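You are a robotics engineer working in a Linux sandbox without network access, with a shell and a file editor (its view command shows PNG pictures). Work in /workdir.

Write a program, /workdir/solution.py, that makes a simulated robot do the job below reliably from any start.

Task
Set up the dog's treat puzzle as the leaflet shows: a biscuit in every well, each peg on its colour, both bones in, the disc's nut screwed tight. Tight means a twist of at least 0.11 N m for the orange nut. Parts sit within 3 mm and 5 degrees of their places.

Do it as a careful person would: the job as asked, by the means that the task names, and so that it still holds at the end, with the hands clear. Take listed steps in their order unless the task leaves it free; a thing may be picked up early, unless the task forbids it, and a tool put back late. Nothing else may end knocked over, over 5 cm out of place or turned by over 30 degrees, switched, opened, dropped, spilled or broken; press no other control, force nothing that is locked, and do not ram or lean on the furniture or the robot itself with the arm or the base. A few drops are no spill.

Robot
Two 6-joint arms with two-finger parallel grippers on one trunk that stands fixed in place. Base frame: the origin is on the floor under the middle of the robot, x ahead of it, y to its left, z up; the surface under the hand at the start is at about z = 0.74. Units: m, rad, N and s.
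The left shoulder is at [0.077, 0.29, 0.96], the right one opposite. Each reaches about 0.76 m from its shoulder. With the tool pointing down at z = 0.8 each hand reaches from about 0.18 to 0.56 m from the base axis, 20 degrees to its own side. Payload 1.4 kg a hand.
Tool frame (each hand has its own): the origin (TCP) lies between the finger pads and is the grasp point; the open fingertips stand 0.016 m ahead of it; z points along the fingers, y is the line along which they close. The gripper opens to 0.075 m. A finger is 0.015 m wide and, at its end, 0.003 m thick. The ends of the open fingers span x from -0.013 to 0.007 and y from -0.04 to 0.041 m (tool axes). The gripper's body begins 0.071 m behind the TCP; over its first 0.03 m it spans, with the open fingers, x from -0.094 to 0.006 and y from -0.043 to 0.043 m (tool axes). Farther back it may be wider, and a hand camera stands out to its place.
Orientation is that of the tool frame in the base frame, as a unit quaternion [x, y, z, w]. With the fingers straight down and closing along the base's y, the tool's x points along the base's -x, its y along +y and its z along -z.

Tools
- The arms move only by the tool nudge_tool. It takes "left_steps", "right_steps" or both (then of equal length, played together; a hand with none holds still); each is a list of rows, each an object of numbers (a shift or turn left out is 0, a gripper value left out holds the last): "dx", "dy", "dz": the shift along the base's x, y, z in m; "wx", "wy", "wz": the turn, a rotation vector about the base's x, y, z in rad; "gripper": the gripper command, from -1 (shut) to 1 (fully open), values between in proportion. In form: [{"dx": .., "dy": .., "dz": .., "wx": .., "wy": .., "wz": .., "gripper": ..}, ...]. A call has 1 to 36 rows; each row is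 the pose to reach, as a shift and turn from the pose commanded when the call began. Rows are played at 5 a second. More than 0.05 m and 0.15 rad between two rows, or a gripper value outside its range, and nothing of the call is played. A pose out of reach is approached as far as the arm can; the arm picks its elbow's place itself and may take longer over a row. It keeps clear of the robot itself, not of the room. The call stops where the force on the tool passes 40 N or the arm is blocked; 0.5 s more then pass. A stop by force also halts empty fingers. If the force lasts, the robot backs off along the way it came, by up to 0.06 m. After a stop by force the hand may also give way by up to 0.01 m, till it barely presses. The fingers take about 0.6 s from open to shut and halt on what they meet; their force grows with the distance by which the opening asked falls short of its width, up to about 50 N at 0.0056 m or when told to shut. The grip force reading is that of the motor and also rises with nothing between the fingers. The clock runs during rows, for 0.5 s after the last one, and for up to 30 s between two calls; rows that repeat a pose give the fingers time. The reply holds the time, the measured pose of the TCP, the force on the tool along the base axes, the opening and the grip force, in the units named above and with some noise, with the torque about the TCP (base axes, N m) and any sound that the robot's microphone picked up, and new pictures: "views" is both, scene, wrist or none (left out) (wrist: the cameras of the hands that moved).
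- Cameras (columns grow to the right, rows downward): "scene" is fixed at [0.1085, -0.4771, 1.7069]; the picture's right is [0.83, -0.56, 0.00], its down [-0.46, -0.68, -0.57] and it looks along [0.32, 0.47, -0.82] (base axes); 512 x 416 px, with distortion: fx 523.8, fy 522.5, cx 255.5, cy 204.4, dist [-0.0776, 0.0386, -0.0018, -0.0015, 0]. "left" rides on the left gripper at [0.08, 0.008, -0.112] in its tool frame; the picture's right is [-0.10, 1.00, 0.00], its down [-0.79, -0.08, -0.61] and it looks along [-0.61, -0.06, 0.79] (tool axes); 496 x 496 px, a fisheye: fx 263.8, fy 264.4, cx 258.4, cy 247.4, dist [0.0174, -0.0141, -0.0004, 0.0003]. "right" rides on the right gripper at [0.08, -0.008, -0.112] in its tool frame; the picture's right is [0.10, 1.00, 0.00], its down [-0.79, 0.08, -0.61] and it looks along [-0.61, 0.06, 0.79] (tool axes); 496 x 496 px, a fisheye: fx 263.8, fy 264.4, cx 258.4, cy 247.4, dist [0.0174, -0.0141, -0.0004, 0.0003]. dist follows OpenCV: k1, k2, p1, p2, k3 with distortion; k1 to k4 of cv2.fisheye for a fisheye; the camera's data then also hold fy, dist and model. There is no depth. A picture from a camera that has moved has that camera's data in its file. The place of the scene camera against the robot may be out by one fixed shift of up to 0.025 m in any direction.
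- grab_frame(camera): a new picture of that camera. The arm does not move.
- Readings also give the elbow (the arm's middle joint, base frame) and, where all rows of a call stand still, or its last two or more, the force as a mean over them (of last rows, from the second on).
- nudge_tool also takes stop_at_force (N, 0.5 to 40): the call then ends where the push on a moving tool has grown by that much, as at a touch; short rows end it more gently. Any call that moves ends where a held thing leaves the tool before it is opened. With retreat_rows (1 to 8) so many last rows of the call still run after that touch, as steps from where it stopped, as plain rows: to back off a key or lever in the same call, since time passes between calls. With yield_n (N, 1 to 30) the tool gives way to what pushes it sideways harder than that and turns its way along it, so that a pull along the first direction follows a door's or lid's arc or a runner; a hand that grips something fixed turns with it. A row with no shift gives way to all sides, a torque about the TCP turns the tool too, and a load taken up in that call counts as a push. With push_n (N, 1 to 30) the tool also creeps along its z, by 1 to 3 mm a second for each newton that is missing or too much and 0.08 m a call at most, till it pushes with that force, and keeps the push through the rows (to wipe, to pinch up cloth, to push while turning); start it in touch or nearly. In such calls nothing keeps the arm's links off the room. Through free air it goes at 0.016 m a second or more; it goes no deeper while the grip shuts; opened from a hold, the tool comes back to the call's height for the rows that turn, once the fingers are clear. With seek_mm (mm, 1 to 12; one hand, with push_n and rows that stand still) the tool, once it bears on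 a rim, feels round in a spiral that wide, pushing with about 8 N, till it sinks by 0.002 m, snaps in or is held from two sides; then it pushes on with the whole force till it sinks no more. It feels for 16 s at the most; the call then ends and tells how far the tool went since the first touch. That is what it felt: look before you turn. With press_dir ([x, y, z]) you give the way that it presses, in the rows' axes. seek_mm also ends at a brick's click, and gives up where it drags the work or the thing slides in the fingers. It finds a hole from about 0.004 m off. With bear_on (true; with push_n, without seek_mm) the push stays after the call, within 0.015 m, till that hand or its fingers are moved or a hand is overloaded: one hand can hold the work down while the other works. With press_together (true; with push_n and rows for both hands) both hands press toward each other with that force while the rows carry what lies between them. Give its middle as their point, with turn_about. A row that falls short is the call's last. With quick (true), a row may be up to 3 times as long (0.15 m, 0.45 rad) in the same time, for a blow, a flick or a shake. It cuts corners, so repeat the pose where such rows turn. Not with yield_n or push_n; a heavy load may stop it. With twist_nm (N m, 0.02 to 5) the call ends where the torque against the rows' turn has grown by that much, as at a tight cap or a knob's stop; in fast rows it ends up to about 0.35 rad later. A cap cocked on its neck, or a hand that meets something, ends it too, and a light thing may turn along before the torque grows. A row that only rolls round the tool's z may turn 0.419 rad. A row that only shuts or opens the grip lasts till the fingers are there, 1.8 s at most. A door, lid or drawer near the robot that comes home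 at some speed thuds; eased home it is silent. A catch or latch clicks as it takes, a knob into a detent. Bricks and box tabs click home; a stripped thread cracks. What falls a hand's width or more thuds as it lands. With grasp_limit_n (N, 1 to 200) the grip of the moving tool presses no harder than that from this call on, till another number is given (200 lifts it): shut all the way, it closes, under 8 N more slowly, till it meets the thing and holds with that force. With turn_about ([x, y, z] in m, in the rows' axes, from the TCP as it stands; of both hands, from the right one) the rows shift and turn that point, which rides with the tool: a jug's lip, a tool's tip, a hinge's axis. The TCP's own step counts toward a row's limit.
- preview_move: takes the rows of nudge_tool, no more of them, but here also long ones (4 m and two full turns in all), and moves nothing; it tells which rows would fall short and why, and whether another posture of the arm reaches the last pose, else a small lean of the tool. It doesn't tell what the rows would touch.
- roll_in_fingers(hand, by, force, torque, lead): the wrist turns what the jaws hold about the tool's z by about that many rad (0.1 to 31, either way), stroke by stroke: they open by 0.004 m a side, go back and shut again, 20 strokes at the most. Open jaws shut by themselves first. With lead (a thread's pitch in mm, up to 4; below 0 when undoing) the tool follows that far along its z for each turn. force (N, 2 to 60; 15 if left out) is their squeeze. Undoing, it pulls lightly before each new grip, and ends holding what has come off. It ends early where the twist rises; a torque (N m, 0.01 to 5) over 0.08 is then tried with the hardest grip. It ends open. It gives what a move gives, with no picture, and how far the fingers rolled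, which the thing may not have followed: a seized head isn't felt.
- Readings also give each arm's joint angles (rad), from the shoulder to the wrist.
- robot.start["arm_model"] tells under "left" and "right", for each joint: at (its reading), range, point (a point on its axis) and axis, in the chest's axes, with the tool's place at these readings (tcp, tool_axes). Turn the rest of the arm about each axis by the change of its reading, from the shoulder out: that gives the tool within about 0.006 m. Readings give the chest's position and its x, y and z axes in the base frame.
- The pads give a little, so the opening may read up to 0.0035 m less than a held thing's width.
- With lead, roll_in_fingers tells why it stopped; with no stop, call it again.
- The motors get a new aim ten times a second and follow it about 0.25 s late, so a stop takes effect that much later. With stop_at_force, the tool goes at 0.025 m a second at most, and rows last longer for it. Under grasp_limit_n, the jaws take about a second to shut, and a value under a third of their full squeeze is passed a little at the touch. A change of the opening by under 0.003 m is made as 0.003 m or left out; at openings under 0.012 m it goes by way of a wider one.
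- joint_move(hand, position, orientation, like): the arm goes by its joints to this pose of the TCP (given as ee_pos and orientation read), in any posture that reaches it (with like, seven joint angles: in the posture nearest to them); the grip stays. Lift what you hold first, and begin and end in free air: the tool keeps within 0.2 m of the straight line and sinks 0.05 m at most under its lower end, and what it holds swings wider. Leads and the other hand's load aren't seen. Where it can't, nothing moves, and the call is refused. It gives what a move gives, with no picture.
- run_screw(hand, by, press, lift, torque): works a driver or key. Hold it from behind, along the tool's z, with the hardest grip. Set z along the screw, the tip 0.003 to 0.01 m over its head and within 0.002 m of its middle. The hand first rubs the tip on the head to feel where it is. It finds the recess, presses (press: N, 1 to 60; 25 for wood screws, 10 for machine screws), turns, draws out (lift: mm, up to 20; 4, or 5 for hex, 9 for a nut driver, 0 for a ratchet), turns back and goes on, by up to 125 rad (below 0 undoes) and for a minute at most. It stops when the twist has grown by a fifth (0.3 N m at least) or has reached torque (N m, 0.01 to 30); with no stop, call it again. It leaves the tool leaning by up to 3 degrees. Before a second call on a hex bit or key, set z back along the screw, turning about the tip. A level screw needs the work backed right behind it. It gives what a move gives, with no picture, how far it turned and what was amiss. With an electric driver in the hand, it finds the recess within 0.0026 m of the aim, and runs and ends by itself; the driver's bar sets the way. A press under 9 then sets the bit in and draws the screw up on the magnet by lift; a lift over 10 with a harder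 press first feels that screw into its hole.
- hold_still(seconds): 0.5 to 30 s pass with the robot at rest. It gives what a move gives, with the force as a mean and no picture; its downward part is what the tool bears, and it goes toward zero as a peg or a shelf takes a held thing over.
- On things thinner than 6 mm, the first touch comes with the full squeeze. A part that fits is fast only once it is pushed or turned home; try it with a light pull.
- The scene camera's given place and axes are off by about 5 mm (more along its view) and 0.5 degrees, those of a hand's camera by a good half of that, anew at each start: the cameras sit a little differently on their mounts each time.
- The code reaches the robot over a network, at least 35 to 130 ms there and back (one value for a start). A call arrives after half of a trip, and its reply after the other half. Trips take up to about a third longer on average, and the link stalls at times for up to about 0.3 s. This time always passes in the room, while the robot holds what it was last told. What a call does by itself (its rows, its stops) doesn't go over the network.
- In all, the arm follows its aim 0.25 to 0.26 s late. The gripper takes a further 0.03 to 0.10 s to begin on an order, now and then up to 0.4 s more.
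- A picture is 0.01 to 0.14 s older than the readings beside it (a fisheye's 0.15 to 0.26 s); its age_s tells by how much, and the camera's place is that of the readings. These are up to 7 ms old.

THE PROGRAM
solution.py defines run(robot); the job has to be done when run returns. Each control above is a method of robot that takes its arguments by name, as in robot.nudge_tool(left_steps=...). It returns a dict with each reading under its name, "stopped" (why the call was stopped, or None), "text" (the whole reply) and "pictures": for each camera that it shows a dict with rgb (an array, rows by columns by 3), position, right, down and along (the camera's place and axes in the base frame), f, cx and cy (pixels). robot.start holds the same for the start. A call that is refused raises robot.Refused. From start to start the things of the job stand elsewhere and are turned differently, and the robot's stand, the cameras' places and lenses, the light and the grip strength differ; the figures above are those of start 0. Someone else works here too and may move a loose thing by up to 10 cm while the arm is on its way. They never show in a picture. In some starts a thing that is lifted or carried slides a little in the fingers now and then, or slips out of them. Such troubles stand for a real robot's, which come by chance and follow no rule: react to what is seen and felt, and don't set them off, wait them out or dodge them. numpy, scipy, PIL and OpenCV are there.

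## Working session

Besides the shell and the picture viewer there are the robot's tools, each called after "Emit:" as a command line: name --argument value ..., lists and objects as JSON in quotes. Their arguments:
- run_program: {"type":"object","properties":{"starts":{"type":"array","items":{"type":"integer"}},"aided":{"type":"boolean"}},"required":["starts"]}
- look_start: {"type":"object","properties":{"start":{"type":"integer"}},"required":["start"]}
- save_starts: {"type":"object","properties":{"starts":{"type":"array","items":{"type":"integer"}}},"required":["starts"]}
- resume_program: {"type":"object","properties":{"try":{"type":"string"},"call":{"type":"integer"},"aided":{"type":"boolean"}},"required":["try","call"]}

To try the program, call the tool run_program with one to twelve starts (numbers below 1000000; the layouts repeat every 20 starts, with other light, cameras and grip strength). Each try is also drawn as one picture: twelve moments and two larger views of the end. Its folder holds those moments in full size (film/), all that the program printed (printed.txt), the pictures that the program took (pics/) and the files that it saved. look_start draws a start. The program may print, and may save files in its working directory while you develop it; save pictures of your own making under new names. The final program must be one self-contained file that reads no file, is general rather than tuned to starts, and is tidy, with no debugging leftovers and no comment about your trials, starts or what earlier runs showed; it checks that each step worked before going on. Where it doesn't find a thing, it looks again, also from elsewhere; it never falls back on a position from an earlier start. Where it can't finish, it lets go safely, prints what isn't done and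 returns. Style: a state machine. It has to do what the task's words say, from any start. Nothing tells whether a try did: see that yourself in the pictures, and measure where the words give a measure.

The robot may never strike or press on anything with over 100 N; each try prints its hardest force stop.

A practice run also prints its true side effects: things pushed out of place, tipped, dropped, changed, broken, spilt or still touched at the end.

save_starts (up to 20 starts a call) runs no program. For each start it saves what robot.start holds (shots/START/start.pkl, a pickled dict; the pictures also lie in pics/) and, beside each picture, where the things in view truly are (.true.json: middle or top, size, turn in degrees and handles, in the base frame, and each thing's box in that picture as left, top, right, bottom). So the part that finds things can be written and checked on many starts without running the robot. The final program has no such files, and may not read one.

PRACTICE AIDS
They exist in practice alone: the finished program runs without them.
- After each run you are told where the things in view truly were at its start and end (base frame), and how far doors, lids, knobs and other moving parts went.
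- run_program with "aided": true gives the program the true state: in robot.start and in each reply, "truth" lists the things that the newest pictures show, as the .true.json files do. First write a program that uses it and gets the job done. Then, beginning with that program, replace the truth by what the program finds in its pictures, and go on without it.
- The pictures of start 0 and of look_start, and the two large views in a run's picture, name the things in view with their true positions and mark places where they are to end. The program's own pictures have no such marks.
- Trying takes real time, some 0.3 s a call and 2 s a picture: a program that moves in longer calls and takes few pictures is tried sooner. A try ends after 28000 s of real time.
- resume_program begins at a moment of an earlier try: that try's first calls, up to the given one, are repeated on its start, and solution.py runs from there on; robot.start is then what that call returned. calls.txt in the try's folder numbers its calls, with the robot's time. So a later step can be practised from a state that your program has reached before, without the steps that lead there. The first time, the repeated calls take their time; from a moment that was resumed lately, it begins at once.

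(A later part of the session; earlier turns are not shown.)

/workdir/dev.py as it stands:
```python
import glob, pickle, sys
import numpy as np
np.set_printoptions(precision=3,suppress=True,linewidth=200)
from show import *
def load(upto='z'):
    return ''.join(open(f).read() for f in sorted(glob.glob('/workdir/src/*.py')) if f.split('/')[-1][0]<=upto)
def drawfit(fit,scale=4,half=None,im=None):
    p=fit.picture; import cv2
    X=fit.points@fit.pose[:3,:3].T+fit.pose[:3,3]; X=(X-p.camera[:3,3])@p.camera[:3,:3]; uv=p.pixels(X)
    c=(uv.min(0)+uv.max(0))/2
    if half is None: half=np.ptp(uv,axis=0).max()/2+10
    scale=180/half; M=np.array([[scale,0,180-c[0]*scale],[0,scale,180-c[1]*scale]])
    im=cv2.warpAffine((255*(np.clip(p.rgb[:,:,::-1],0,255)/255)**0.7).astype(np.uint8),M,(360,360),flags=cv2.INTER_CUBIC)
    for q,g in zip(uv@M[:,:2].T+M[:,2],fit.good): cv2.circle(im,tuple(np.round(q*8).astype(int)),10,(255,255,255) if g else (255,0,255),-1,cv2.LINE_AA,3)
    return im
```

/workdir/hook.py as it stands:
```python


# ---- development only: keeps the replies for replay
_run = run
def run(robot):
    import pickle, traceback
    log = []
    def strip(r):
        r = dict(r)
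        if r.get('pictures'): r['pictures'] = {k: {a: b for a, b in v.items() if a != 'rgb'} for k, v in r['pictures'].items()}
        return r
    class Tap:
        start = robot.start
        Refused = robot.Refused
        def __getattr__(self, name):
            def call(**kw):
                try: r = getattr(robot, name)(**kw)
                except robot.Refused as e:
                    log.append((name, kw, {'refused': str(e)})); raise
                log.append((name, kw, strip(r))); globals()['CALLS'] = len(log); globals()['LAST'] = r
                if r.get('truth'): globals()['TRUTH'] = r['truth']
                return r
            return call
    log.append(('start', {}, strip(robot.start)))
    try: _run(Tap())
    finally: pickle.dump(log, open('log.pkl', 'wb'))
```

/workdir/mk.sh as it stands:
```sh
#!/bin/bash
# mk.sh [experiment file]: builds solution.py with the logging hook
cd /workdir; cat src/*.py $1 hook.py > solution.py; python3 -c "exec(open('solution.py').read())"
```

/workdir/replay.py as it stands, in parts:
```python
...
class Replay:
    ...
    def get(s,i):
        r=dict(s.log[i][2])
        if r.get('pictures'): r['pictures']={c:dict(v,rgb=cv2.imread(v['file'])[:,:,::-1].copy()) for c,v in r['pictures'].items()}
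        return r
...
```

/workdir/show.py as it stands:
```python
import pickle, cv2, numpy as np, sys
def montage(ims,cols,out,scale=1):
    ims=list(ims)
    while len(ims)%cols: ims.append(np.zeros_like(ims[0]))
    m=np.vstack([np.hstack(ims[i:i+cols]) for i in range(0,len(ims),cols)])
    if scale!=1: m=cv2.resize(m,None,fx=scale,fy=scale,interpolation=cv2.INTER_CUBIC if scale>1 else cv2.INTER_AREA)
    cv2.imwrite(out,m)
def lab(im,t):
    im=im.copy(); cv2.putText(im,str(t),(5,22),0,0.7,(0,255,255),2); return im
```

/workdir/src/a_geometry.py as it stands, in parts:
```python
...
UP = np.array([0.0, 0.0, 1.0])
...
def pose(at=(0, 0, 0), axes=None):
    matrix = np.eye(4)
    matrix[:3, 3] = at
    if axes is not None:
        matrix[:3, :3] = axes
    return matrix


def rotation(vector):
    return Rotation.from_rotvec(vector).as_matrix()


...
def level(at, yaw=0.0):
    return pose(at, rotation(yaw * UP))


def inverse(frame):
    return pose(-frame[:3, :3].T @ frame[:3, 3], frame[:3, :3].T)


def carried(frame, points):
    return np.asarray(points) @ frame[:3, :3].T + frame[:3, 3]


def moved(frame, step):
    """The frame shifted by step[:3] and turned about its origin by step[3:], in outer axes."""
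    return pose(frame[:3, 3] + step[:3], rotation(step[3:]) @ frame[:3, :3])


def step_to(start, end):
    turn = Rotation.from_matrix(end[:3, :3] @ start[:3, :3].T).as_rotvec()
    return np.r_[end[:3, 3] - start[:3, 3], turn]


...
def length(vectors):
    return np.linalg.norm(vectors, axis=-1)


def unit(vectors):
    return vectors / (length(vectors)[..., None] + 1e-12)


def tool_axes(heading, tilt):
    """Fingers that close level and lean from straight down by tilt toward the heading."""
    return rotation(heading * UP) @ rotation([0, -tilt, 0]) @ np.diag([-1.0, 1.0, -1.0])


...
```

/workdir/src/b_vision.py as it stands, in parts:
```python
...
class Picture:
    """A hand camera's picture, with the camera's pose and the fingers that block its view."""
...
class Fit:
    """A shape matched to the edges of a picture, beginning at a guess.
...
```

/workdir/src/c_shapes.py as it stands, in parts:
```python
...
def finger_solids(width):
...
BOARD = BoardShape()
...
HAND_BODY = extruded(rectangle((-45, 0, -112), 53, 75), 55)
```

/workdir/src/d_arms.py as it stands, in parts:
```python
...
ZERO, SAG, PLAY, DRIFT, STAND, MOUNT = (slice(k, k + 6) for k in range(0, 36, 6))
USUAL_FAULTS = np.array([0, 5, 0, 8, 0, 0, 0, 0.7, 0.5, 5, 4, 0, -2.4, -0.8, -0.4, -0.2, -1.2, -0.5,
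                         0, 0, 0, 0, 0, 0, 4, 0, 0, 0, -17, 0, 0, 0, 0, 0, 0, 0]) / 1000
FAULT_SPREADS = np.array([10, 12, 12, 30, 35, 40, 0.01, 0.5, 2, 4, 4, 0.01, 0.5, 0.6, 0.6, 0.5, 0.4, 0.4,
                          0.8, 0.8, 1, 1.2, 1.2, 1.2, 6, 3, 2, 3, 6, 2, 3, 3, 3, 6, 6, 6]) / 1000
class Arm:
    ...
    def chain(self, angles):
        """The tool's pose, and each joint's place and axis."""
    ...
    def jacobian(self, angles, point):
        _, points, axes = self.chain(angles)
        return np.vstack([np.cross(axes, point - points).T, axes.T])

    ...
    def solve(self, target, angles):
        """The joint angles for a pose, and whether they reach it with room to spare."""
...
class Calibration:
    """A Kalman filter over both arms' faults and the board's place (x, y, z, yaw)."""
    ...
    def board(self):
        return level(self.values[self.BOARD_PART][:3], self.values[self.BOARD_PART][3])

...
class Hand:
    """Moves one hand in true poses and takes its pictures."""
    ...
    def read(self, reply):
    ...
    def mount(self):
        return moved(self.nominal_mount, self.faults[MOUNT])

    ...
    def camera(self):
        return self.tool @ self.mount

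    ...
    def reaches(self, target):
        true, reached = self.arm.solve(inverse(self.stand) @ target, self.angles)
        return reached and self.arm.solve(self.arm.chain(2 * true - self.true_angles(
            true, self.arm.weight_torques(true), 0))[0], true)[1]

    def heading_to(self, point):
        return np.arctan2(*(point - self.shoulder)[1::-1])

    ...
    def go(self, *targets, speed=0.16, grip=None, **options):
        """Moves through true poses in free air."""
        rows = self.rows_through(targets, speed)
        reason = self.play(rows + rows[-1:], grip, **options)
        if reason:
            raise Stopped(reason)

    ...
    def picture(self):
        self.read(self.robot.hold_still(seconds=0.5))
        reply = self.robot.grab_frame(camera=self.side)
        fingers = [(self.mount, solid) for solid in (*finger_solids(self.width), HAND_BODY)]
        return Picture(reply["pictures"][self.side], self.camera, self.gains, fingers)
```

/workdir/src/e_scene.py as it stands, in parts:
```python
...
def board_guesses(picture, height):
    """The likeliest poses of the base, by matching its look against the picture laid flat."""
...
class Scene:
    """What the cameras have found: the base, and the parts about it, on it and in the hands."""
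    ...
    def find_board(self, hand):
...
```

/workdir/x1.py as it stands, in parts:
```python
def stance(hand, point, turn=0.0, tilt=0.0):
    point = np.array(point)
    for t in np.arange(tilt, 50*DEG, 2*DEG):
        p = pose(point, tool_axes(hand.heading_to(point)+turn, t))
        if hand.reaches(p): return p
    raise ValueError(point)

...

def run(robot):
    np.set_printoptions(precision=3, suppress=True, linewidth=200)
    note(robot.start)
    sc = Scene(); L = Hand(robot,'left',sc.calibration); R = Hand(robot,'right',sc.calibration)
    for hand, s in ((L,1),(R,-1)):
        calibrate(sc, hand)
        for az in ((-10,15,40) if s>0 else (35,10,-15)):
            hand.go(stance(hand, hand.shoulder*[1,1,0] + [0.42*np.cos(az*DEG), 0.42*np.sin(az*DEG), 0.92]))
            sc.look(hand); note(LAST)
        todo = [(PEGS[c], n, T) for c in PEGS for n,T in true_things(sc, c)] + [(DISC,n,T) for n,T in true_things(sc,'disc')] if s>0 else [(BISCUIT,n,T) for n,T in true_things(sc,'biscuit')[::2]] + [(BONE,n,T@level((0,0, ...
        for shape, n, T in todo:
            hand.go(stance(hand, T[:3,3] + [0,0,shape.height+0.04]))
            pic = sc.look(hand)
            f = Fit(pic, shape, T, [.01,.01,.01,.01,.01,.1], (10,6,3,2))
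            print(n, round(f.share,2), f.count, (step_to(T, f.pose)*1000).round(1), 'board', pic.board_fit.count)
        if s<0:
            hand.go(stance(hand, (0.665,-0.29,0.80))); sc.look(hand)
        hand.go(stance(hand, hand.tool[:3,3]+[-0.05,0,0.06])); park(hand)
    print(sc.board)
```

```bash
cd /workdir && cat > t2.py <<'EOF'
from dev import *
from replay import *
exec(load('e'))
from scipy.optimize import least_squares
run=sys.argv[1]; R=Replay(run)
sc=Scene(); H={s:Hand(R,s,sc.calibration) for s in('left','right')}
obs=[]
for i in range(1,len(R.log)):
    n,kw,_=R.log[i]; r=R.get(i)
    if n!='grab_frame':
        if n=='nudge_tool': h=H['left' if 'left_steps' in kw else 'right']
        h.read(r)
    else:
        d=r['pictures'][h.side]
        fingers=[(h.mount,solid) for solid in (*finger_solids(h.width),HAND_BODY)]
        p=Picture(d,h.camera,1.0,fingers)
        fits=[Fit(p,BOARD,g,[.02,.02,.02,.1,.1,.1],(24,18,14,10,6,3,2)) for g in board_guesses(p,0.778)[:2]+[level((0.53,0.085,0.778))]]
        f=max(fits,key=lambda f:f.count)
        if f.share>0.7 and f.count>100: obs.append((h,h.angles,h.torques,h.slack,inverse(p.camera)@f.pose,f.information,f.count))
pickle.dump(({s:H[s].nominal_mount for s in H},R.start['arm_model'],[(o[0].side,)+o[1:] for o in obs]),open(f'tmp/obs_{run}.pkl','wb'))
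EOF
cat > t6.py <<'EOF'
from dev import *
from replay import *
exec(load('e'))
from scipy.optimize import least_squares
run=sys.argv[1]; R=Replay(run); side=sys.argv[2]
cal=Calibration(); h=Hand(R,side,cal)
obs=[o for o in pickle.load(open(f'tmp/obs_{run}.pkl','rb'))[2] if o[0]==side]
for name,mod in [('as is',{}),('loose zero',{0:0.05,1:0.05,2:0.05,3:0.2,4:0.2,5:0.2}),('loose sag',{7:0.005,8:0.02,9:0.1,10:0.1}),('loose all',{0:0.05,1:0.05,2:0.05,3:0.2,4:0.2,5:0.2,7:0.005,8:0.02,9:0.1,10:0.1})]:
    sp=FAULT_SPREADS.copy(); sp[DRIFT]=1e-6
    for k in mod: sp[k]=mod[k]
    prior=np.r_[USUAL_FAULTS,0.53,0.085,0.778,0]; sp=np.r_[sp,1,1,1,1]
    def misses(v):
        cal.values[h.slot]=v[:36]; cal.values[72:]=v[36:]; out=[]
        for _,a,t,s,seen,info,c in obs:
            h.angles,h.torques,h.slack=a,t,s
            out.append(step_to(cal.board,h.camera@seen))
        return np.array(out)
    W=[np.linalg.cholesky(np.linalg.inv(np.linalg.inv(o[5])+np.diag(np.square([4e-4]*3+[1.5e-3]*3)))).T for o in obs]
    def res(v): return np.r_[np.concatenate([w@m for w,m in zip(W,misses(v))]),(v-prior)/sp]
    o=least_squares(res,prior,x_scale=np.minimum(sp,0.02)); v=o.x
    print(name,'cost',2*o.cost,len(obs)*6,'prior',(((v-prior)/sp)**2).sum())
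    if name in('as is','loose all'): print(np.c_[(misses(v)*1000).round(1),[o[1][2] for o in obs],[o[6] for o in obs]])
    print((v[:36]*1000).round(1).reshape(6,6)[[0,1,2,4,5]].tolist(),v[36:])
EOF
for r in 008_start5 008_start15; do python3 t2.py $r & done; wait; python3 t6.py 008_start15 left;  python3 t6.py 008_start5 left | grep -v '^ *\[ ' | grep -v '^ \[-'
```

```text
as is cost 603.3917629077155 60 prior 68.38324690381762
[[ -3.9     0.5     1.      1.6     0.6    -3.1     1.002 538.   ]
 [ -0.7     0.     -0.3    -0.9    -4.     -0.      1.189 747.   ]
 [  1.     -0.3     0.1    -5.8     0.5     1.3     1.228 385.   ]
 [  2.4    -3.      0.3    10.      0.9     1.1     0.683 800.   ]
 [  0.7    -0.8     2.      2.9    -1.2     1.8     0.724 733.   ]
 [  3.7    -1.1    -1.3    -0.6     4.2     0.7     0.81  695.   ]
 [ -2.      0.     -1.2     0.1     2.5     1.      1.358 781.   ]
 [ -1.4     1.      0.1    -0.8     1.5    -0.7     1.019 599.   ]
 [ -1.      2.      1.5    -6.5     1.2    -1.8     1.007 314.   ]
 [  0.5     2.2    -0.8    -3.3    -2.1    -1.2     1.461 332.   ]]
[[1.0, -1.4, -18.4, 149.3, 27.6, -16.3], [0.0, 2.8, -2.5, 17.2, 5.6, -0.0], [-3.1, -0.4, -0.6, 1.0, -1.1, -0.5], [4.0, -0.0, -0.0, 3.2, -22.3, -0.0], [-0.1, 2.3, -1.8, -3.0, -9.1, -0.8]] [0.509 0.093 0.792 0.008]
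loose zero cost 575.1845493468561 60 prior 37.50247194537049
[[24.0, -2.7, -32.7, 157.4, 28.0, -18.1], [0.0, 2.8, -1.1, 15.6, 5.7, -0.0], [-3.0, -0.4, -0.5, 0.8, -1.1, -0.6], [4.0, 0.0, -0.0, 2.6, -21.7, -0.0], [-0.3, 2.0, -2.8, -2.7, -9.3, -1.0]] [ 0.504  0.082  0.795 -0.017]
loose sag cost 543.5950755876453 60 prior 43.89613715640113
[[0.8, -15.5, 11.8, 152.0, 31.0, -16.2], [0.0, 3.9, -8.9, 31.1, 78.4, -0.0], [-3.1, -0.3, -0.6, 0.9, -1.1, -0.5], [4.0, -0.0, -0.0, 2.4, -23.4, -0.0], [-0.1, 2.3, 0.9, 0.8, -12.6, -0.8]] [0.509 0.093 0.793 0.008]
loose all cost 511.3760816867839 60 prior 15.935791557466777
[[ -3.8     0.5     1.2    -1.1    -2.1    -3.      1.002 538.   ]
 [ -0.4     0.2     0.3    -1.     -4.4     0.2     1.189 747.   ]
 [  0.8    -0.6     0.     -6.      2.3     1.5     1.228 385.   ]
 [  2.3    -3.     -0.3     8.7     1.7    -0.1     0.683 800.   ]
 [  0.1    -0.2     1.9     2.6    -1.      1.5     0.724 733.   ]
 [  3.6    -1.1    -2.      0.5     5.9     0.9     0.81  695.   ]
 [ -1.7     0.2    -0.5     1.8     4.3     1.2     1.358 781.   ]
 [ -1.1     1.      0.2    -0.9    -1.2    -0.4     1.019 599.   ]
 [ -1.      1.6     1.3    -5.6    -1.1    -1.6     1.007 314.   ]
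 [  0.7     1.7    -1.2    -3.     -2.8    -1.3     1.461 332.   ]]
[[23.3, -32.8, 34.6, 157.0, 31.2, -17.1], [-0.0, 4.7, -13.0, 32.7, 78.2, -0.0], [-3.0, -0.3, -0.6, 0.7, -1.1, -0.5], [4.0, 0.0, -0.0, 3.0, -21.9, -0.0], [-0.5, 2.3, -0.6, 1.6, -12.6, -1.1]] [ 0.503  0.083  0.797 -0.015]
as is cost 220.90540132841272 72 prior 32.31471430063537
[[ -2.     -0.1     0.3    -1.      0.9    -0.6     0.992 500.   ]
[[0.1, -0.8, 1.0, 110.7, -10.6, 38.0], [-0.0, 1.5, -1.6, 10.9, 6.9, -0.0], [-2.3, -0.2, -1.3, -1.1, -0.8, -0.1], [4.0, 0.0, -0.0, -2.4, -15.8, -0.0], [-1.8, -2.2, -0.2, -6.8, -7.2, 0.2]] [ 0.508  0.079  0.789 -0.008]
loose zero cost 207.85502151151925 72 prior 20.59651832601662
[[3.3, -3.6, 0.7, 113.3, -10.6, 38.3], [0.0, 1.6, -1.7, 10.4, 7.0, -0.0], [-2.2, -0.3, -1.3, -1.2, -0.8, -0.0], [4.0, 0.0, -0.0, -2.2, -15.4, -0.0], [-1.9, -2.2, -0.6, -6.7, -7.3, 1.0]] [ 0.507  0.078  0.79  -0.011]
loose sag cost 196.7903298516882 72 prior 33.60659810743465
[[0.1, -2.6, 15.6, 113.9, -6.9, 38.1], [-0.0, 1.7, -5.1, 19.0, 74.1, -0.0], [-2.4, -0.2, -1.4, -1.3, -0.8, -0.1], [4.0, 0.0, -0.0, -2.4, -16.3, -0.0], [-1.8, -2.2, 2.2, -3.8, -11.4, 0.2]] [ 0.508  0.079  0.788 -0.008]
loose all cost 179.1391682923602 72 prior 18.896271470706345
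[[ -1.7     0.1     0.4    -1.1    -1.5    -0.4     0.992 500.   ]
[[5.3, -12.6, 33.6, 115.9, -7.3, 38.7], [0.0, 2.3, -8.3, 20.4, 74.1, -0.0], [-2.4, -0.1, -1.3, -1.4, -0.7, -0.0], [4.0, 0.0, -0.0, -1.6, -15.7, -0.0], [-2.0, -2.2, 1.5, -3.5, -11.3, 1.0]] [ 0.507  0.077  0.79  -0.013]
```

```bash
cd /workdir && python3 - <<'EOF'
s=open('t6.py').read()
a=s.index("for name,mod in"); b=s.index("\n",a)
s=s[:a]+"for name,mod in [('loose mount',{30:.05,31:.05,32:.05,33:.2,34:.2,35:.2}),('loose mount+zero',{0:0.05,1:0.1,2:0.1,3:0.2,4:0.2,5:0.2,30:.05,31:.05,32:.05,33:.2,34:.2,35:.2}),('loose stand',{0:0.05,1:0.1,2:0.1,3:0.2,4:0.2,5:0.2,27:.2,28:.2,29:.2})]:"+s[b:]
s=s.replace("if name in('as is','loose all')","if name in('loose mount+zero',)")
open('t6.py','w').write(s)
EOF
python3 t6.py 008_start15 left;  python3 t6.py 008_start5 left | grep -v '^ *\[ ' | grep -v '^ \[-'
```

```text
loose mount cost 599.4684001174106 60 prior 64.18304627578462
[[1.1, -1.3, -18.4, 150.9, 27.5, -0.9], [-0.0, 2.7, -2.6, 16.7, 5.7, -0.0], [-3.1, -0.4, -0.6, 1.0, -1.1, -0.5], [4.0, -0.0, -0.0, 3.4, -22.0, -0.0], [-0.3, 4.2, -2.5, -3.0, -9.6, 15.0]] [0.509 0.093 0.793 0.007]
loose mount+zero cost 570.4253433691491 60 prior 31.689270413558422
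[[ -4.      0.5     1.1     1.3     0.8    -3.      1.002 538.   ]
 [ -0.7     0.2    -0.3    -0.7    -3.7     0.1     1.189 747.   ]
 [  1.1    -0.5     0.2    -6.1     1.2     1.4     1.228 385.   ]
 [  2.3    -3.      0.3    10.3     0.4     0.8     0.683 800.   ]
 [  0.5    -0.7     2.      2.7    -1.7     1.7     0.724 733.   ]
 [  3.6    -1.1    -1.3    -0.7     4.3     0.8     0.81  695.   ]
 [ -1.9     0.1    -1.4     0.2     2.1     0.8     1.358 781.   ]
 [ -1.4     1.      0.2    -1.      1.5    -0.7     1.019 599.   ]
 [ -1.3     2.1     1.5    -6.2     1.3    -1.7     1.007 314.   ]
 [  1.      2.1    -0.9    -3.     -1.7    -1.5     1.461 332.   ]]
[[25.2, -2.9, -33.7, 160.1, 28.0, -11.7], [-0.0, 2.8, -1.2, 14.7, 5.7, -0.0], [-3.0, -0.4, -0.5, 0.7, -1.2, -0.6], [4.0, 0.0, -0.0, 2.8, -21.3, -0.0], [-0.4, 2.8, -3.9, -2.7, -9.8, 6.1]] [ 0.503  0.082  0.797 -0.019]
loose stand cost 572.858648311226 60 prior 35.33910814563087
[[6.9, -2.5, -33.1, 157.9, 28.0, -18.3], [-0.0, 2.8, -1.1, 15.5, 5.6, -0.0], [-3.0, -0.4, -0.5, 0.8, -1.1, -0.6], [4.0, 0.0, -0.0, 2.0, -22.0, -110.0], [-0.3, 2.0, -2.9, -2.5, -9.2, -1.0]] [ 0.482  0.042  0.795 -0.11 ]
loose mount cost 216.16738740430606 72 prior 27.195038787742945
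[[0.1, -0.4, 1.2, 111.0, -11.2, 2.0], [0.0, 1.5, -1.6, 10.5, 7.0, -0.0], [-2.3, -0.3, -1.3, -1.1, -0.8, -0.1], [4.0, 0.0, -0.0, -2.4, -15.7, -0.0], [-1.7, -6.7, -0.3, -7.6, -7.4, -35.6]] [ 0.508  0.079  0.789 -0.008]
loose mount+zero cost 203.8885671631863 72 prior 16.282893620578776
[[ -2.     -0.1     0.4    -1.2     1.     -0.6     0.992 500.   ]
[[3.2, -3.4, 1.0, 113.8, -11.3, 22.6], [-0.0, 1.6, -1.8, 9.9, 7.1, -0.0], [-2.2, -0.3, -1.2, -1.2, -0.8, -0.0], [4.0, 0.0, -0.0, -2.1, -15.3, -0.0], [-1.8, -4.2, -0.9, -7.4, -7.5, -14.4]] [ 0.507  0.078  0.79  -0.011]
loose stand cost 206.4289330258805 72 prior 20.17837410818819
[[8.0, -3.0, -0.5, 113.3, -10.3, 38.3], [0.0, 1.6, -1.6, 10.5, 7.0, -0.0], [-2.2, -0.2, -1.3, -1.2, -0.8, -0.0], [4.0, 0.0, -0.0, -3.8, -15.7, -127.9], [-1.9, -2.2, -0.5, -6.7, -7.2, 1.0]] [ 0.474  0.021  0.79  -0.144]
```

```bash
cd /workdir && cat > t7.py <<'EOF'
from dev import *
from replay import *
exec(load('e'))
from scipy.optimize import least_squares
def study(run,side,show=()):
  R=Replay(run); cal=Calibration(); h=Hand(R,side,cal)
  obs=[o for o in pickle.load(open(f'tmp/obs_{run}.pkl','rb'))[2] if o[0]==side]
  J=[h.arm.jacobian(o[1],h.arm.chain(o[1])[0][:3,3]) for o in obs]
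  for name in ('none','turn','null','null2','linkshift','toolturn','baseturn'):
    sp=FAULT_SPREADS.copy(); sp[DRIFT]=1e-6
    if name!='linkshift': sp[:6]=0.01
    else: sp[3:6]=0.1
    prior=np.r_[USUAL_FAULTS,0.534,0.085,0.778,0,np.zeros(6)]; sp=np.r_[sp,.006,.006,.003,.01,[0.1]*6]
    def misses(v):
        cal.values[h.slot]=v[:36]; cal.values[72:]=v[36:40]; out=[]; e=v[40:]
        for (_,a,t,s,seen,info,c),j in zip(obs,J):
            h.angles,h.torques,h.slack=a,t,s
            if name=='null': h.angles=a+e-np.linalg.pinv(j[:3])@j[:3]@e
            if name=='null2':
                d=e.copy(); d[:3]=0; d[:3]=-np.linalg.solve(j[:3,:3],j[:3]@d); h.angles=a+d
            T=h.tool
            if name=='turn': T=moved(T,np.r_[0,0,0,j[3:]@e])
            if name=='toolturn': T=moved(T,np.r_[0,0,0,T[:3,:3]@e[:3]])
            if name=='baseturn': T=moved(T,np.r_[0,0,0,e[:3]])
            if name=='linkshift':
                _,P,A=h.arm.chain(a); F=np.c_[A[3],A[4],np.cross(A[3],A[4])]; T=moved(T,np.r_[F@e[:3]*0.3,0,0,0])
            out.append(step_to(cal.board,T@h.mount@seen))
        return np.array(out)
    W=[np.linalg.cholesky(np.linalg.inv(np.linalg.inv(o[5])+np.diag(np.square([4e-4]*3+[1.5e-3]*3)))).T for o in obs]
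    def res(v): return np.r_[np.concatenate([w@m for w,m in zip(W,misses(v))]),(v-prior)/sp]
    o=least_squares(res,prior,x_scale=np.minimum(sp,0.02)); v=o.x
    print(run,side,name,'cost',round(2*o.cost),len(obs)*6,'zero',(v[:6]*1000).round(),'extra',(v[40:]*1000).round(),v[36:40])
    if name in show: print(np.c_[(misses(v)*1000).round(1),[o[1][2] for o in obs],[o[6] for o in obs]]); print((v[:36]*1000).round(1).reshape(6,6)[[0,1,2,4,5]].tolist())
if __name__=='__main__':
  study('008_start15','left'); study('008_start5','left'); study('008_start15','right')
EOF
python3 t7.py
```

```text
008_start15 left none cost 763 60 zero [  6.   7.  -4. 118.  27.  -9.] extra [0. 0. 0. 0. 0. 0.] [0.521 0.09  0.779 0.007]
008_start15 left turn cost 631 60 zero [  1.  35.  -8. 143.  -4.  -4.] extra [  4. -12. -12. -12.  32. -18.] [0.52  0.088 0.776 0.003]
008_start15 left null cost 671 60 zero [  2.  25.  -4. 130.   4.  -2.] extra [-13. -55.  64.  -8.  37.  -7.] [0.52  0.089 0.776 0.005]
008_start15 left null2 cost 661 60 zero [  3.  33.  -3. 135.   5.  -6.] extra [ -0.   0.  -0. -57.  27.   1.] [0.52  0.089 0.776 0.006]
008_start15 left linkshift cost 371 60 zero [ -2.  52. -25. 132.  30. -25.] extra [-16. -44. -23.   0.   0.   0.] [0.52  0.089 0.782 0.003]
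008_start15 left toolturn cost 760 60 zero [  6.   8.  -5. 119.  26.  -2.] extra [-3. -8. 10.  0.  0.  0.] [0.521 0.09  0.779 0.007]
008_start15 left baseturn cost 745 60 zero [  5.   9.  -6. 130.  24.  -4.] extra [ -1. -14. -10.   0.   0.   0.] [0.521 0.09  0.779 0.006]
008_start5 left none cost 323 72 zero [ -7.   6.   6.  93. -10.  31.] extra [0. 0. 0. 0. 0. 0.] [0.522 0.083 0.781 0.003]
008_start5 left turn cost 278 72 zero [ -8.  23.   4. 106. -17.   2.] extra [ 6. -6. -6. -6. 13. 42.] [0.522 0.083 0.779 0.002]
008_start5 left null cost 299 72 zero [ -7.  13.   6.  98. -12.   3.] extra [ 11. -53.   7.   6.   5.  39.] [0.522 0.083 0.78  0.003]
008_start5 left null2 cost 297 72 zero [ -7.  17.   6. 100. -12.   7.] extra [ -0.  -0.  -0. -22.   6.  33.] [0.522 0.083 0.779 0.003]
008_start5 left linkshift cost 154 72 zero [ -7.  31.  -5. 101. -10.  40.] extra [  2. -27.   2.   0.   0.   0.] [0.522 0.084 0.781 0.002]
008_start5 left toolturn cost 307 72 zero [ -7.   6.   7.  93. -10.   2.] extra [ -9.  -7. -41.   0.   0.   0.] [0.522 0.083 0.78  0.003]
008_start5 left baseturn cost 313 72 zero [ -7.   7.   5. 101. -10.  34.] extra [-2. -9. -6.  0.  0.  0.] [0.522 0.083 0.78  0.002]
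008_start15 right none cost 52 78 zero [  2.   3.   5. -11.   9.  -8.] extra [0. 0. 0. 0. 0. 0.] [ 0.534  0.084  0.779 -0.   ]
008_start15 right turn cost 49 78 zero [  1.   6.   5. -10.   3.   0.] extra [ -1.  -1.  -1.  -1.   7. -12.] [ 0.534  0.085  0.779 -0.   ]
008_start15 right null cost 49 78 zero [  1.   4.   4. -13.   3. -10.] extra [ -6. -20. -20.  -2.  11.   4.] [ 0.534  0.085  0.779 -0.   ]
008_start15 right null2 cost 50 78 zero [  1.   5.   5. -12.   4.  -8.] extra [-0. -0.  0.  1.  7.  2.] [0.534 0.085 0.779 0.   ]
008_start15 right linkshift cost 43 78 zero [  0.   5.   8. -15.  11. -12.] extra [ 6.  1. -2.  0.  0.  0.] [ 0.534  0.085  0.778 -0.   ]
008_start15 right toolturn cost 50 78 zero [  1.   4.   5. -11.   9.   0.] extra [  5.  -2. -11.   0.   0.   0.] [ 0.534  0.084  0.779 -0.   ]
008_start15 right baseturn cost 49 78 zero [  1.   3.   4. -11.   7.  -7.] extra [-4. -0.  1.  0.  0.  0.] [0.534 0.084 0.78  0.   ]
```

```bash
cd /workdir && cat > t8.py <<'EOF'
from dev import *
from replay import *
exec(load('e'))
for run,side in [('008_start15','left'),('008_start5','left'),('008_start15','right')]:
  R=Replay(run); cal=Calibration(); h=Hand(R,side,cal)
  obs=[o for o in pickle.load(open(f'tmp/obs_{run}.pkl','rb'))[2] if o[0]==side]
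  B=level((0.53,0.085,0.778)); print(run,side)
  for _,a,t,s,seen,info,c in obs:
    T=B@inverse(seen)@inverse(h.nominal_mount); rd=h.arm.chain(a)[0]
    q=h.arm.solve(T,a)[0]
    print(a.round(2),(step_to(rd,T)*1000).round(0),((q-a)*1000).round(0),t[1:4].round(1),s.round(),c)
EOF
python3 t8.py
```

```text
008_start15 left
[0.49 0.69 1.   1.36 1.57 0.  ] [  4.  12.  -3.  99.  91. -22.] [ -10.  173. -270.  173.   45.  -33.] [11.   5.5  0.5] [-1.  1. -1.  1. -1. -1.] 538
[0.44 0.73 1.19 0.92 1.54 0.  ] [  1.  12.  -9.  99. 102. -18.] [  -6.  147. -230.  217.   40.  -35.] [11.5  5.9  0.8] [-1.  1.  1. -1. -1. -0.] 747
[ 0.29  0.75  1.23  1.04  1.53 -0.7 ] [ -0.   6.  -3.  76. 111. -25.] [   5.  144. -229.  214.   40.  -23.] [11.4  5.6  0.5] [-1.  1.  1.  1. -1. -1.] 385
[0.58 1.04 0.68 1.11 1.7  0.78] [ -4.  24. -15. 115.  94. -14.] [ -20.  245. -438.  326.   37.  -44.] [13.2  5.9  0.8] [ 1.  1. -1.  1.  1.  1.] 800
[0.59 0.88 0.72 1.25 1.57 0.19] [  0.  21. -14. 117.  88. -14.] [ -18.  269. -469.  288.   41.  -42.] [12.3  5.8  0.8] [ 1. -1.  1.  1. -1. -1.] 733
[ 0.33  1.    0.81  1.15  1.51 -0.31] [ -6.  10.  -6.  82. 108. -23.] [   1.  225. -404.  309.   40.  -26.] [12.9  5.7  0.6] [-1.  1. -1.  1. -1. -1.] 695
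[0.53 0.73 1.36 0.56 1.52 0.02] [  5.  17. -16. 110.  92.  -8.] [ -18.  128. -192.  200.   35.  -44.] [11.6  6.   1.1] [ 1. -1.  1. -1.  1.  1.] 781
[0.22 0.76 1.02 1.23 1.53 0.02] [ -2.   5.  -4.  68. 114. -24.] [   7.  170. -275.  232.   39.  -19.] [11.5  5.7  0.6] [-1.  1. -1.  1.  1.  1.] 599
[-0.24  0.77  1.01  1.23  1.54  0.  ] [ -4. -12.  -2.   4. 128. -23.] [  36.  143. -232.  213.   34.   11.] [11.6  5.6  0.5] [-1.  1. -1.  1.  1. -1.] 314
[-0.06  0.69  1.46  0.85  1.54  0.02] [ -3.  -2.  -1.  31. 127. -18.] [  20.  115. -183.  193.   37.   -1.] [10.8  5.4  0.6] [ 1. -1.  1. -1. -1.  1.] 332
008_start5 left
[0.49 0.7  0.99 1.4  1.57 0.01] [ 3. 11. -4. 50. 88. 44.] [ -28.  129. -189.  134.    4.   16.] [10.9  5.5  0.4] [-1.  1. -1.  1.  1. -1.] 500
[0.46 0.76 1.13 0.98 1.57 0.  ] [ 1. 12. -8. 40. 99. 41.] [ -26.  120. -183.  170.   -3.   16.] [11.7  5.9  0.8] [-1.  1.  1. -1.  1. -1.] 769
[ 0.31  0.76  1.19  1.09  1.57 -0.76] [-2.  6. -7. 20. 94. 44.] [ -17.  105. -152.  143.   -7.   27.] [11.4  5.5  0.5] [-1. -1.  1.  1.  1. -1.] 389
[0.6  0.99 0.75 1.07 1.8  0.73] [  4.  21. -13.  50.  94.  43.] [ -39.  195. -342.  254.   -9.    7.] [13.   6.   0.9] [ 1.  1. -1. -1.  1.  1.] 813
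[0.61 0.86 0.7  1.26 1.62 0.13] [  3.  17. -12.  58.  91.  44.] [ -33.  198. -337.  247.    0.   11.] [12.2  5.8  0.8] [ 1. -1. -1.  1. -1. -1.] 700
[ 0.33  1.05  0.71  1.24  1.56 -0.36] [-5.  9. -7. 27. 95. 43.] [ -17.  208. -372.  263.   -2.   26.] [13.   5.7  0.6] [-1.  1. -1.  0. -1. -1.] 668
[ 0.52  0.76  1.27  0.65  1.58 -0.04] [  3.  15. -13.  40. 101.  42.] [ -33.  106. -158.  160.   -9.   14.] [11.9  6.   1. ] [ 1. -1.  1. -1.  1.  1.] 856
[ 0.19  0.76  1.01  1.26  1.58 -0.04] [-0.  4. -5. 12. 99. 44.] [ -14.  139. -214.  174.   -4.   30.] [11.5  5.6  0.5] [-1. -1. -1.  1.  1.  1.] 600
[-0.26  0.77  0.99  1.28  1.59 -0.04] [  1.  -8.  -5. -36.  92.  44.] [  10.  139. -214.  175.   -8.   55.] [11.5  5.6  0.5] [-1.  1. -1.  1.  1. -0.] 275
[ 0.    0.73  1.41  0.9   1.59 -0.04] [  0.   1.  -3.  -8. 104.  47.] [ -10.  113. -173.  164.   -6.   38.] [11.   5.3  0.5] [ 1. -1.  1. -1. -1.  1.] 331
[-0.33  0.72  1.44  0.87  1.59 -0.05] [  2. -10.  -3. -39.  92.  45.] [  17.  101. -155.  154.   -5.   62.] [10.9  5.3  0.5] [-1. -1.  1. -1.  1. -1.] 136
[-0.17  0.71  1.46  0.87  1.59 -0.05] [  0.  -4.  -4. -24.  99.  49.] [   3.  106. -157.  154.   -5.   52.] [10.8  5.3  0.5] [ 1. -1.  1. -1. -0.  1.] 245
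008_start15 right
[0.78 0.87 0.7  1.21 1.56 0.  ] [  1.   0.  -3. -18. -21.   5.] [ 10.  -4.  19. -17.  28.  -6.] [12.3  5.9  0.9] [ 1.  1. -1. -1. -1.  1.] 612
[0.64 1.04 0.66 1.1  1.55 0.01] [ -1.   2.  -2. -20. -20.  10.] [ 12.  -5.  20. -18.  27.  -8.] [13.3  5.9  0.9] [-1.  1. -1. -1. -1.  1.] 693
[ 0.5   1.    0.74  1.31  1.46 -0.74] [ -0.   2.  -2. -17. -20.  14.] [ 13. -15.  36. -29.  24.  -4.] [12.7  5.6  0.5] [-1. -1.  1.  1. -1. -1.] 326
[0.85 1.09 0.7  0.76 2.17 0.72] [  1.  -1.  -2. -26. -13.   2.] [  5.  14. -13.   1.  24. -15.] [13.8  6.3  1.2] [ 1.  1. -1. -1.  1.  1.] 696
[0.78 0.9  0.72 0.95 1.66 0.18] [ -1.   3.  -3. -23. -21.   5.] [ 15.   3.   7. -10.  31.  -9.] [12.8  6.2  1.2] [-1. -1.  1.  1. -1. -1.] 631
[0.69 0.58 1.56 0.66 1.56 0.02] [ -0.   1.  -2. -20. -19.  11.] [12.  1.  5. -8. 26. -8.] [10.3  5.7  0.9] [-1. -1.  1. -1. -1. -1.] 383
[ 0.49  1.05  0.66  1.1   1.44 -0.33] [ -0.   2.  -2. -20. -21.   8.] [ 12. -15.  35. -29.  27.  -5.] [13.3  5.9  0.9] [-1.  1. -1.  1. -1. -1.] 613
[0.67 1.08 0.68 0.9  1.54 0.01] [  1.  -0.  -3. -21. -22.   3.] [  8.  -5.  20. -19.  29.  -9.] [13.6  6.2  1.1] [ 1.  1.  1. -1.  0.  1.] 817
[0.62 0.81 0.95 1.4  1.55 0.01] [  0.   2.  -2. -13. -19.  17.] [ 13.  -4.  15. -19.  22.  -4.] [11.5  5.4  0.3] [-1. -1.  1.  1.  1. -0.] 211
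[0.17 0.79 0.96 1.39 1.56 0.01] [  0.   3.  -3. -15. -18.  14.] [ 14. -17.  37. -35.  18.  -0.] [11.5  5.4  0.3] [-1. -1.  1. -1.  1.  0.] 275
[0.11 1.03 0.98 1.14 1.56 0.01] [ -1.   0.  -2. -17. -15.   4.] [  8. -19.  41. -35.  19.   3.] [12.6  5.3  0.3] [ 1.  1. -1.  1. -0.  1.] 101
[0.23 1.12 0.78 1.1  1.56 0.01] [  0.   0.  -1. -18. -14.   6.] [  7. -14.  32. -28.  21.  -1.] [13.3  5.6  0.6] [ 1.  1. -1. -1. -1.  1.] 181
[0.24 1.13 0.8  0.69 1.55 0.01] [ -1.  -0.  -1. -25. -16.  -6.] [  9. -21.  46. -35.  32.  -1.] [13.9  6.2  1.1] [ 1. -1.  1. -1. -1.  1.] 130
```

```bash
cd /workdir && cat > t7.py <<'EOF'
from dev import *
from replay import *
exec(load('e'))
from scipy.optimize import least_squares
def study(run,side,names,show=()):
  R=Replay(run); cal=Calibration(); h=Hand(R,side,cal)
  obs=[o for o in pickle.load(open(f'tmp/obs_{run}.pkl','rb'))[2] if o[0]==side]
  J=[h.arm.jacobian(o[1],h.arm.chain(o[1])[0][:3,3]) for o in obs]
  for name in names:
    sp=FAULT_SPREADS.copy(); sp[DRIFT]=1e-6
    sp[:6]=[.02,.05,.05,.1,.1,.1]
    prior=np.r_[USUAL_FAULTS,0.534,0.085,0.778,0,np.zeros(12)]; sp=np.r_[sp,.03,.03,.03,.01,[0.1]*12]
    def misses(v):
        cal.values[h.slot]=v[:36]; cal.values[72:]=v[36:40]; out=[]; e=v[40:]
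        for (_,a,t,s,seen,info,c),j in zip(obs,J):
            h.angles,h.torques,h.slack=a,t,s
            _,P,A=h.arm.chain(a)
            if name=='gain': h.angles=a+e[:6]*(a-[0,0.8,1,1,1.57,0])
            T=h.tool
            if name=='turn': T=moved(T,np.r_[0,0,0,j[3:]@e[:6]])
            if name=='armturn': T=moved(T,np.r_[0,0,0,rotation(A[0]*a[0])@e[:3]])
            if name=='baseturn': T=moved(T,np.r_[0,0,0,e[:3]])
            if name.startswith('link'):
                k=int(name[4]); b=unit(P[k+1]-P[k]) if k in(1,2) else (A[k+1] if k>2 else UP)
                a1=A[k] if k else A[1]
                F=np.c_[a1,b,np.cross(a1,b)]; T=moved(T,np.r_[F@e[:3]*0.3,0,0,0])
            if name=='lens': seen=pose(seen[:3,3]*(1+e[0]*0.3),seen[:3,:3])
            out.append(step_to(cal.board,T@h.mount@seen))
        return np.array(out)
    W=[np.linalg.cholesky(np.linalg.inv(np.linalg.inv(o[5])+np.diag(np.square([4e-4]*3+[1.5e-3]*3)))).T for o in obs]
    def res(v): return np.r_[np.concatenate([w@m for w,m in zip(W,misses(v))]),(v-prior)/sp]
    o=least_squares(res,prior,x_scale=np.minimum(sp,0.02)); v=o.x
    print(run,side,name,'cost',round(2*o.cost),len(obs)*6,'zero',(v[:6]*1000).round(),'extra',(v[40:46]*1000).round(),v[36:40])
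    if name in show: print(np.c_[(misses(v)*1000).round(1),[o[1][2] for o in obs],[o[6] for o in obs]]); print((v[:36]*1000).round(1).reshape(6,6)[[0,1,2,4,5]].tolist())
if __name__=='__main__':
  study(sys.argv[1],sys.argv[2],('none','gain','turn','armturn','baseturn','link0','link1','link2','link3','link4','lens'))
EOF
python3 t7.py 008_start15 left > tmp/a & python3 t7.py 008_start5 left > tmp/b; wait; cat tmp/a tmp/b
```

```text
008_start15 left none cost 578 60 zero [  6.  -2. -32. 157.  28. -18.] extra [0. 0. 0. 0. 0. 0.] [0.509 0.09  0.795 0.001]
008_start15 left gain cost 284 60 zero [ 13.  35. -22. 158.  33. -14.] extra [-13. -21. -41. -35. -43.   1.] [0.511 0.089 0.785 0.003]
008_start15 left turn cost 332 60 zero [  1.  77. -54. 204.  10. -83.] extra [  4. -22. -22. -22.  30.  59.] [ 0.506  0.089  0.783 -0.001]
008_start15 left armturn cost 332 60 zero [  2.  77. -52. 204.  18. -22.] extra [ 11. -65.  -0.   0.   0.   0.] [0.506 0.09  0.783 0.001]
008_start15 left baseturn cost 504 60 zero [  0.   4. -46. 190.  24.  -5.] extra [ -2. -32. -19.   0.   0.   0.] [ 0.508  0.091  0.796 -0.   ]
008_start15 left link0 cost 165 60 zero [   7.  127. -125.  140.   25.  -17.] extra [  6.  11. -85.   0.   0.   0.] [0.504 0.092 0.775 0.001]
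008_start15 left link1 cost 161 60 zero [  6.  34. -54. 123.  26. -18.] extra [ -2. -70.   3.   0.   0.   0.] [0.505 0.091 0.758 0.   ]
008_start15 left link2 cost 294 60 zero [ -2.  64.  33.  31.  32. -26.] extra [ -14.  -32. -101.    0.    0.    0.] [0.507 0.091 0.784 0.003]
008_start15 left link3 cost 327 60 zero [ -1.  77. -50. 139.  29. -25.] extra [-11. -48. -31.   0.   0.   0.] [0.507 0.091 0.785 0.002]
008_start15 left link4 cost 329 60 zero [  1.  75. -49. 141.  29. -23.] extra [-50.  36.   7.   0.   0.   0.] [0.507 0.091 0.786 0.002]
008_start15 left lens cost 106 60 zero [  4.  84. -97. 141.  28. -20.] extra [140.   0.   0.   0.   0.   0.] [0.523 0.084 0.763 0.001]
008_start5 left none cost 210 72 zero [ -7.  -3.   1. 113. -11.  38.] extra [0. 0. 0. 0. 0. 0.] [ 0.511  0.082  0.79  -0.001]
008_start5 left gain cost 138 72 zero [ -4.  14.   4. 124.  -9.  40.] extra [ -5.  -7. -21. -20. -26.  -1.] [ 0.512  0.082  0.786 -0.   ]
008_start5 left turn cost 134 72 zero [-11.  43. -14. 137. -21.   4.] extra [ 12. -10. -10. -10.  15.  40.] [ 0.51   0.082  0.784 -0.001]
008_start5 left armturn cost 132 72 zero [-10.  43. -14. 136. -19.  45.] extra [  8. -31. -11.   0.   0.   0.] [ 0.51   0.082  0.784 -0.002]
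008_start5 left baseturn cost 167 72 zero [-11.   9. -10. 133. -15.  55.] extra [  1. -19. -22.   0.   0.   0.] [ 0.51   0.083  0.79  -0.003]
008_start5 left link0 cost 75 72 zero [ -2.  73. -60. 108. -16.  44.] extra [ 14.   1. -50.   0.   0.   0.] [ 0.509  0.084  0.778 -0.   ]
008_start5 left link1 cost 80 72 zero [ -0.  20. -16.  99. -14.  45.] extra [ 12. -40.   3.   0.   0.   0.] [ 0.509  0.083  0.771 -0.001]
008_start5 left link2 cost 133 72 zero [ -5.  31.  37.  50. -12.  40.] extra [  6. -20. -58.   0.   0.   0.] [ 0.51   0.083  0.787 -0.001]
008_start5 left link3 cost 137 72 zero [ -5.  40. -11. 103. -11.  40.] extra [  3. -28.  -3.   0.   0.   0.] [ 0.51   0.083  0.784 -0.001]
008_start5 left link4 cost 131 72 zero [ -3.  39. -11. 106. -12.  42.] extra [-28.  16. -11.   0.   0.   0.] [ 0.51   0.083  0.786 -0.001]
008_start5 left lens cost 73 72 zero [ -7.  44. -40. 108. -13.  38.] extra [76.  0.  0.  0.  0.  0.] [ 0.519  0.078  0.772 -0.001]
```

```bash
cd /workdir && python3 - <<'EOF'
s=open('x1.py').read()
s=s[:s.index('def run(robot)')]+'''
def run(robot):
    sc = Scene(); hand = Hand(robot,'left',sc.calibration)
    hand.go(stance(hand, (0.42, 0.11, 0.95))); sc.find_board(hand); b = sc.board[:3,3]
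    rng = np.random.default_rng(1); n = 0
    while n < 45:
        p = np.array([rng.uniform(0.25,0.56), rng.uniform(-0.1,0.42), rng.uniform(0.87,1.05)])
        T = pose(p, rotation(rng.uniform(-0.7,0.7)*UP) @ tool_axes(hand.heading_to(p), rng.uniform(-0.1,0.6)) @ rotation([0,0,rng.uniform(-0.8,0.8)]))
        if not hand.reaches(T) or length((p-hand.shoulder)[:2]) < 0.28: continue
        c = carried(inverse(T @ hand.mount), b)
        if c[2]/length(c) < 0.8 or c[1] > 0.02 or length(c) > 0.36 or (T @ hand.mount)[2,3] < 0.9: continue
        try: hand.go(T)
        except Stopped as e: print(e); continue
        hand.picture(); n += 1
'''
open('x2.py','w').write(s)
EOF
./mk.sh x2.py
```

```text
(no output)
```

Emit:
run_program --starts '[15]' --aided true

```text
start 15: the program ran to its end; ended at 197 s after 138 calls; force stops 0; side effects: none; picture: runs/009_start15/film.png
truly, at the start (base frame, m): treat puzzle base middle [0.53, 0.085, 0.779], turned -90.0 degrees; dog biscuit middle [0.44, -0.203, 0.757], turned -166.0 degrees; dog biscuit middle [0.453, -0.257, 0.757], turned -126.0 degrees; dog biscuit middle [0.466, -0.312, 0.757], turned -86.0 degrees; dog biscuit middle [0.493, -0.193, 0.757], turned -46.0 degrees; dog biscuit middle [0.506, -0.248, 0.757], turned -6.0 degrees; dog biscuit middle [0.519, -0.302, 0.757], turned 34.0 degrees; dog biscuit middle [0.545, -0.184, 0.757], turned 74.0 degrees; dog biscuit middle [0.558, -0.238, 0.757], turned 114.0 degrees; dog biscuit middle [0.571, -0.293, 0.757], turned 154.0 degrees; red peg middle [0.463, 0.382, 0.769], turned -170.0 degrees; yellow peg middle [0.452, 0.448, 0.769], turned -170.0 degrees; blue peg middle [0.474, 0.317, 0.769], turned -170.0 degrees; bone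 lid middle [0.634, -0.152, 0.76], turned -76.0 degrees; bone lid middle [0.651, -0.225, 0.76], turned -76.0 degrees; green disc middle [0.611, 0.408, 0.761], turned -140.0 degrees
truly, at the end (base frame, m): treat puzzle base middle [0.53, 0.085, 0.779], turned -90.0 degrees; dog biscuit middle [0.44, -0.203, 0.757], turned -166.0 degrees; dog biscuit middle [0.453, -0.257, 0.757], turned -126.0 degrees; dog biscuit middle [0.466, -0.312, 0.757], turned -86.0 degrees; dog biscuit middle [0.493, -0.193, 0.757], turned -46.0 degrees; dog biscuit middle [0.506, -0.248, 0.757], turned -6.0 degrees; dog biscuit middle [0.519, -0.302, 0.757], turned 34.0 degrees; dog biscuit middle [0.545, -0.184, 0.757], turned 74.0 degrees; dog biscuit middle [0.558, -0.238, 0.757], turned 114.0 degrees; dog biscuit middle [0.571, -0.293, 0.757], turned 154.0 degrees; red peg middle [0.463, 0.382, 0.769], turned -170.0 degrees; yellow peg middle [0.452, 0.448, 0.769], turned -170.0 degrees; blue peg middle [0.474, 0.317, 0.769], turned -170.0 degrees; bone lid middle [0.634, -0.152, 0.76], turned -76.0 degrees; bone lid middle [0.651, -0.225, 0.76], turned -76.0 degrees; green disc middle [0.611, 0.408, 0.761], turned -140.0 degrees
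```

```bash
cd /workdir && python3 t2.py 009_start15 && python3 t7.py 009_start15 left
```

```text
009_start15 left none cost 789 216 zero [  2.   4. -26. 159.  24. -24.] extra [0. 0. 0. 0. 0. 0.] [ 0.506  0.09   0.792 -0.002]
009_start15 left gain cost 591 216 zero [  5.  23. -13. 158.  24. -23.] extra [ -8.  -4. -16. -19. -12.  -0.] [ 0.508  0.089  0.79  -0.   ]
009_start15 left turn cost 592 216 zero [ -0.  37.   1. 176.  25. -25.] extra [  2. -11. -11. -11.   0.   3.] [0.506 0.092 0.788 0.   ]
009_start15 left armturn cost 591 216 zero [  1.  37.   1. 176.  26. -22.] extra [ -1. -32.  -2.   0.   0.   0.] [ 0.505  0.091  0.788 -0.001]
009_start15 left baseturn cost 691 216 zero [  1.   3.  -7. 169.  26. -23.] extra [-10. -17.  -1.   0.   0.   0.] [ 0.506  0.091  0.79  -0.001]
009_start15 left link0 cost 573 216 zero [  2.  49. -72. 155.  24. -23.] extra [  1. -17. -38.   0.   0.   0.] [ 0.503  0.092  0.783 -0.001]
009_start15 left link1 cost 543 216 zero [  4.  90. -70. 122.  24. -24.] extra [ -2. -21. -71.   0.   0.   0.] [ 0.504  0.089  0.78  -0.004]
009_start15 left link2 cost 678 216 zero [ -4.  20.  61.  62.  25. -23.] extra [  0. -12. -84.   0.   0.   0.] [0.506 0.094 0.792 0.005]
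009_start15 left link3 cost 556 216 zero [  2.  44.   6. 143.  25. -23.] extra [  1. -28. -13.   0.   0.   0.] [ 0.505  0.091  0.788 -0.001]
009_start15 left link4 cost 564 216 zero [  2.  37.   6. 142.  25. -24.] extra [-28.  15.   0.   0.   0.   0.] [ 0.505  0.091  0.787 -0.001]
009_start15 left lens cost 503 216 zero [  2.  32. -18. 138.  24. -23.] extra [68.  0.  0.  0.  0.  0.] [ 0.512  0.087  0.781 -0.001]
```

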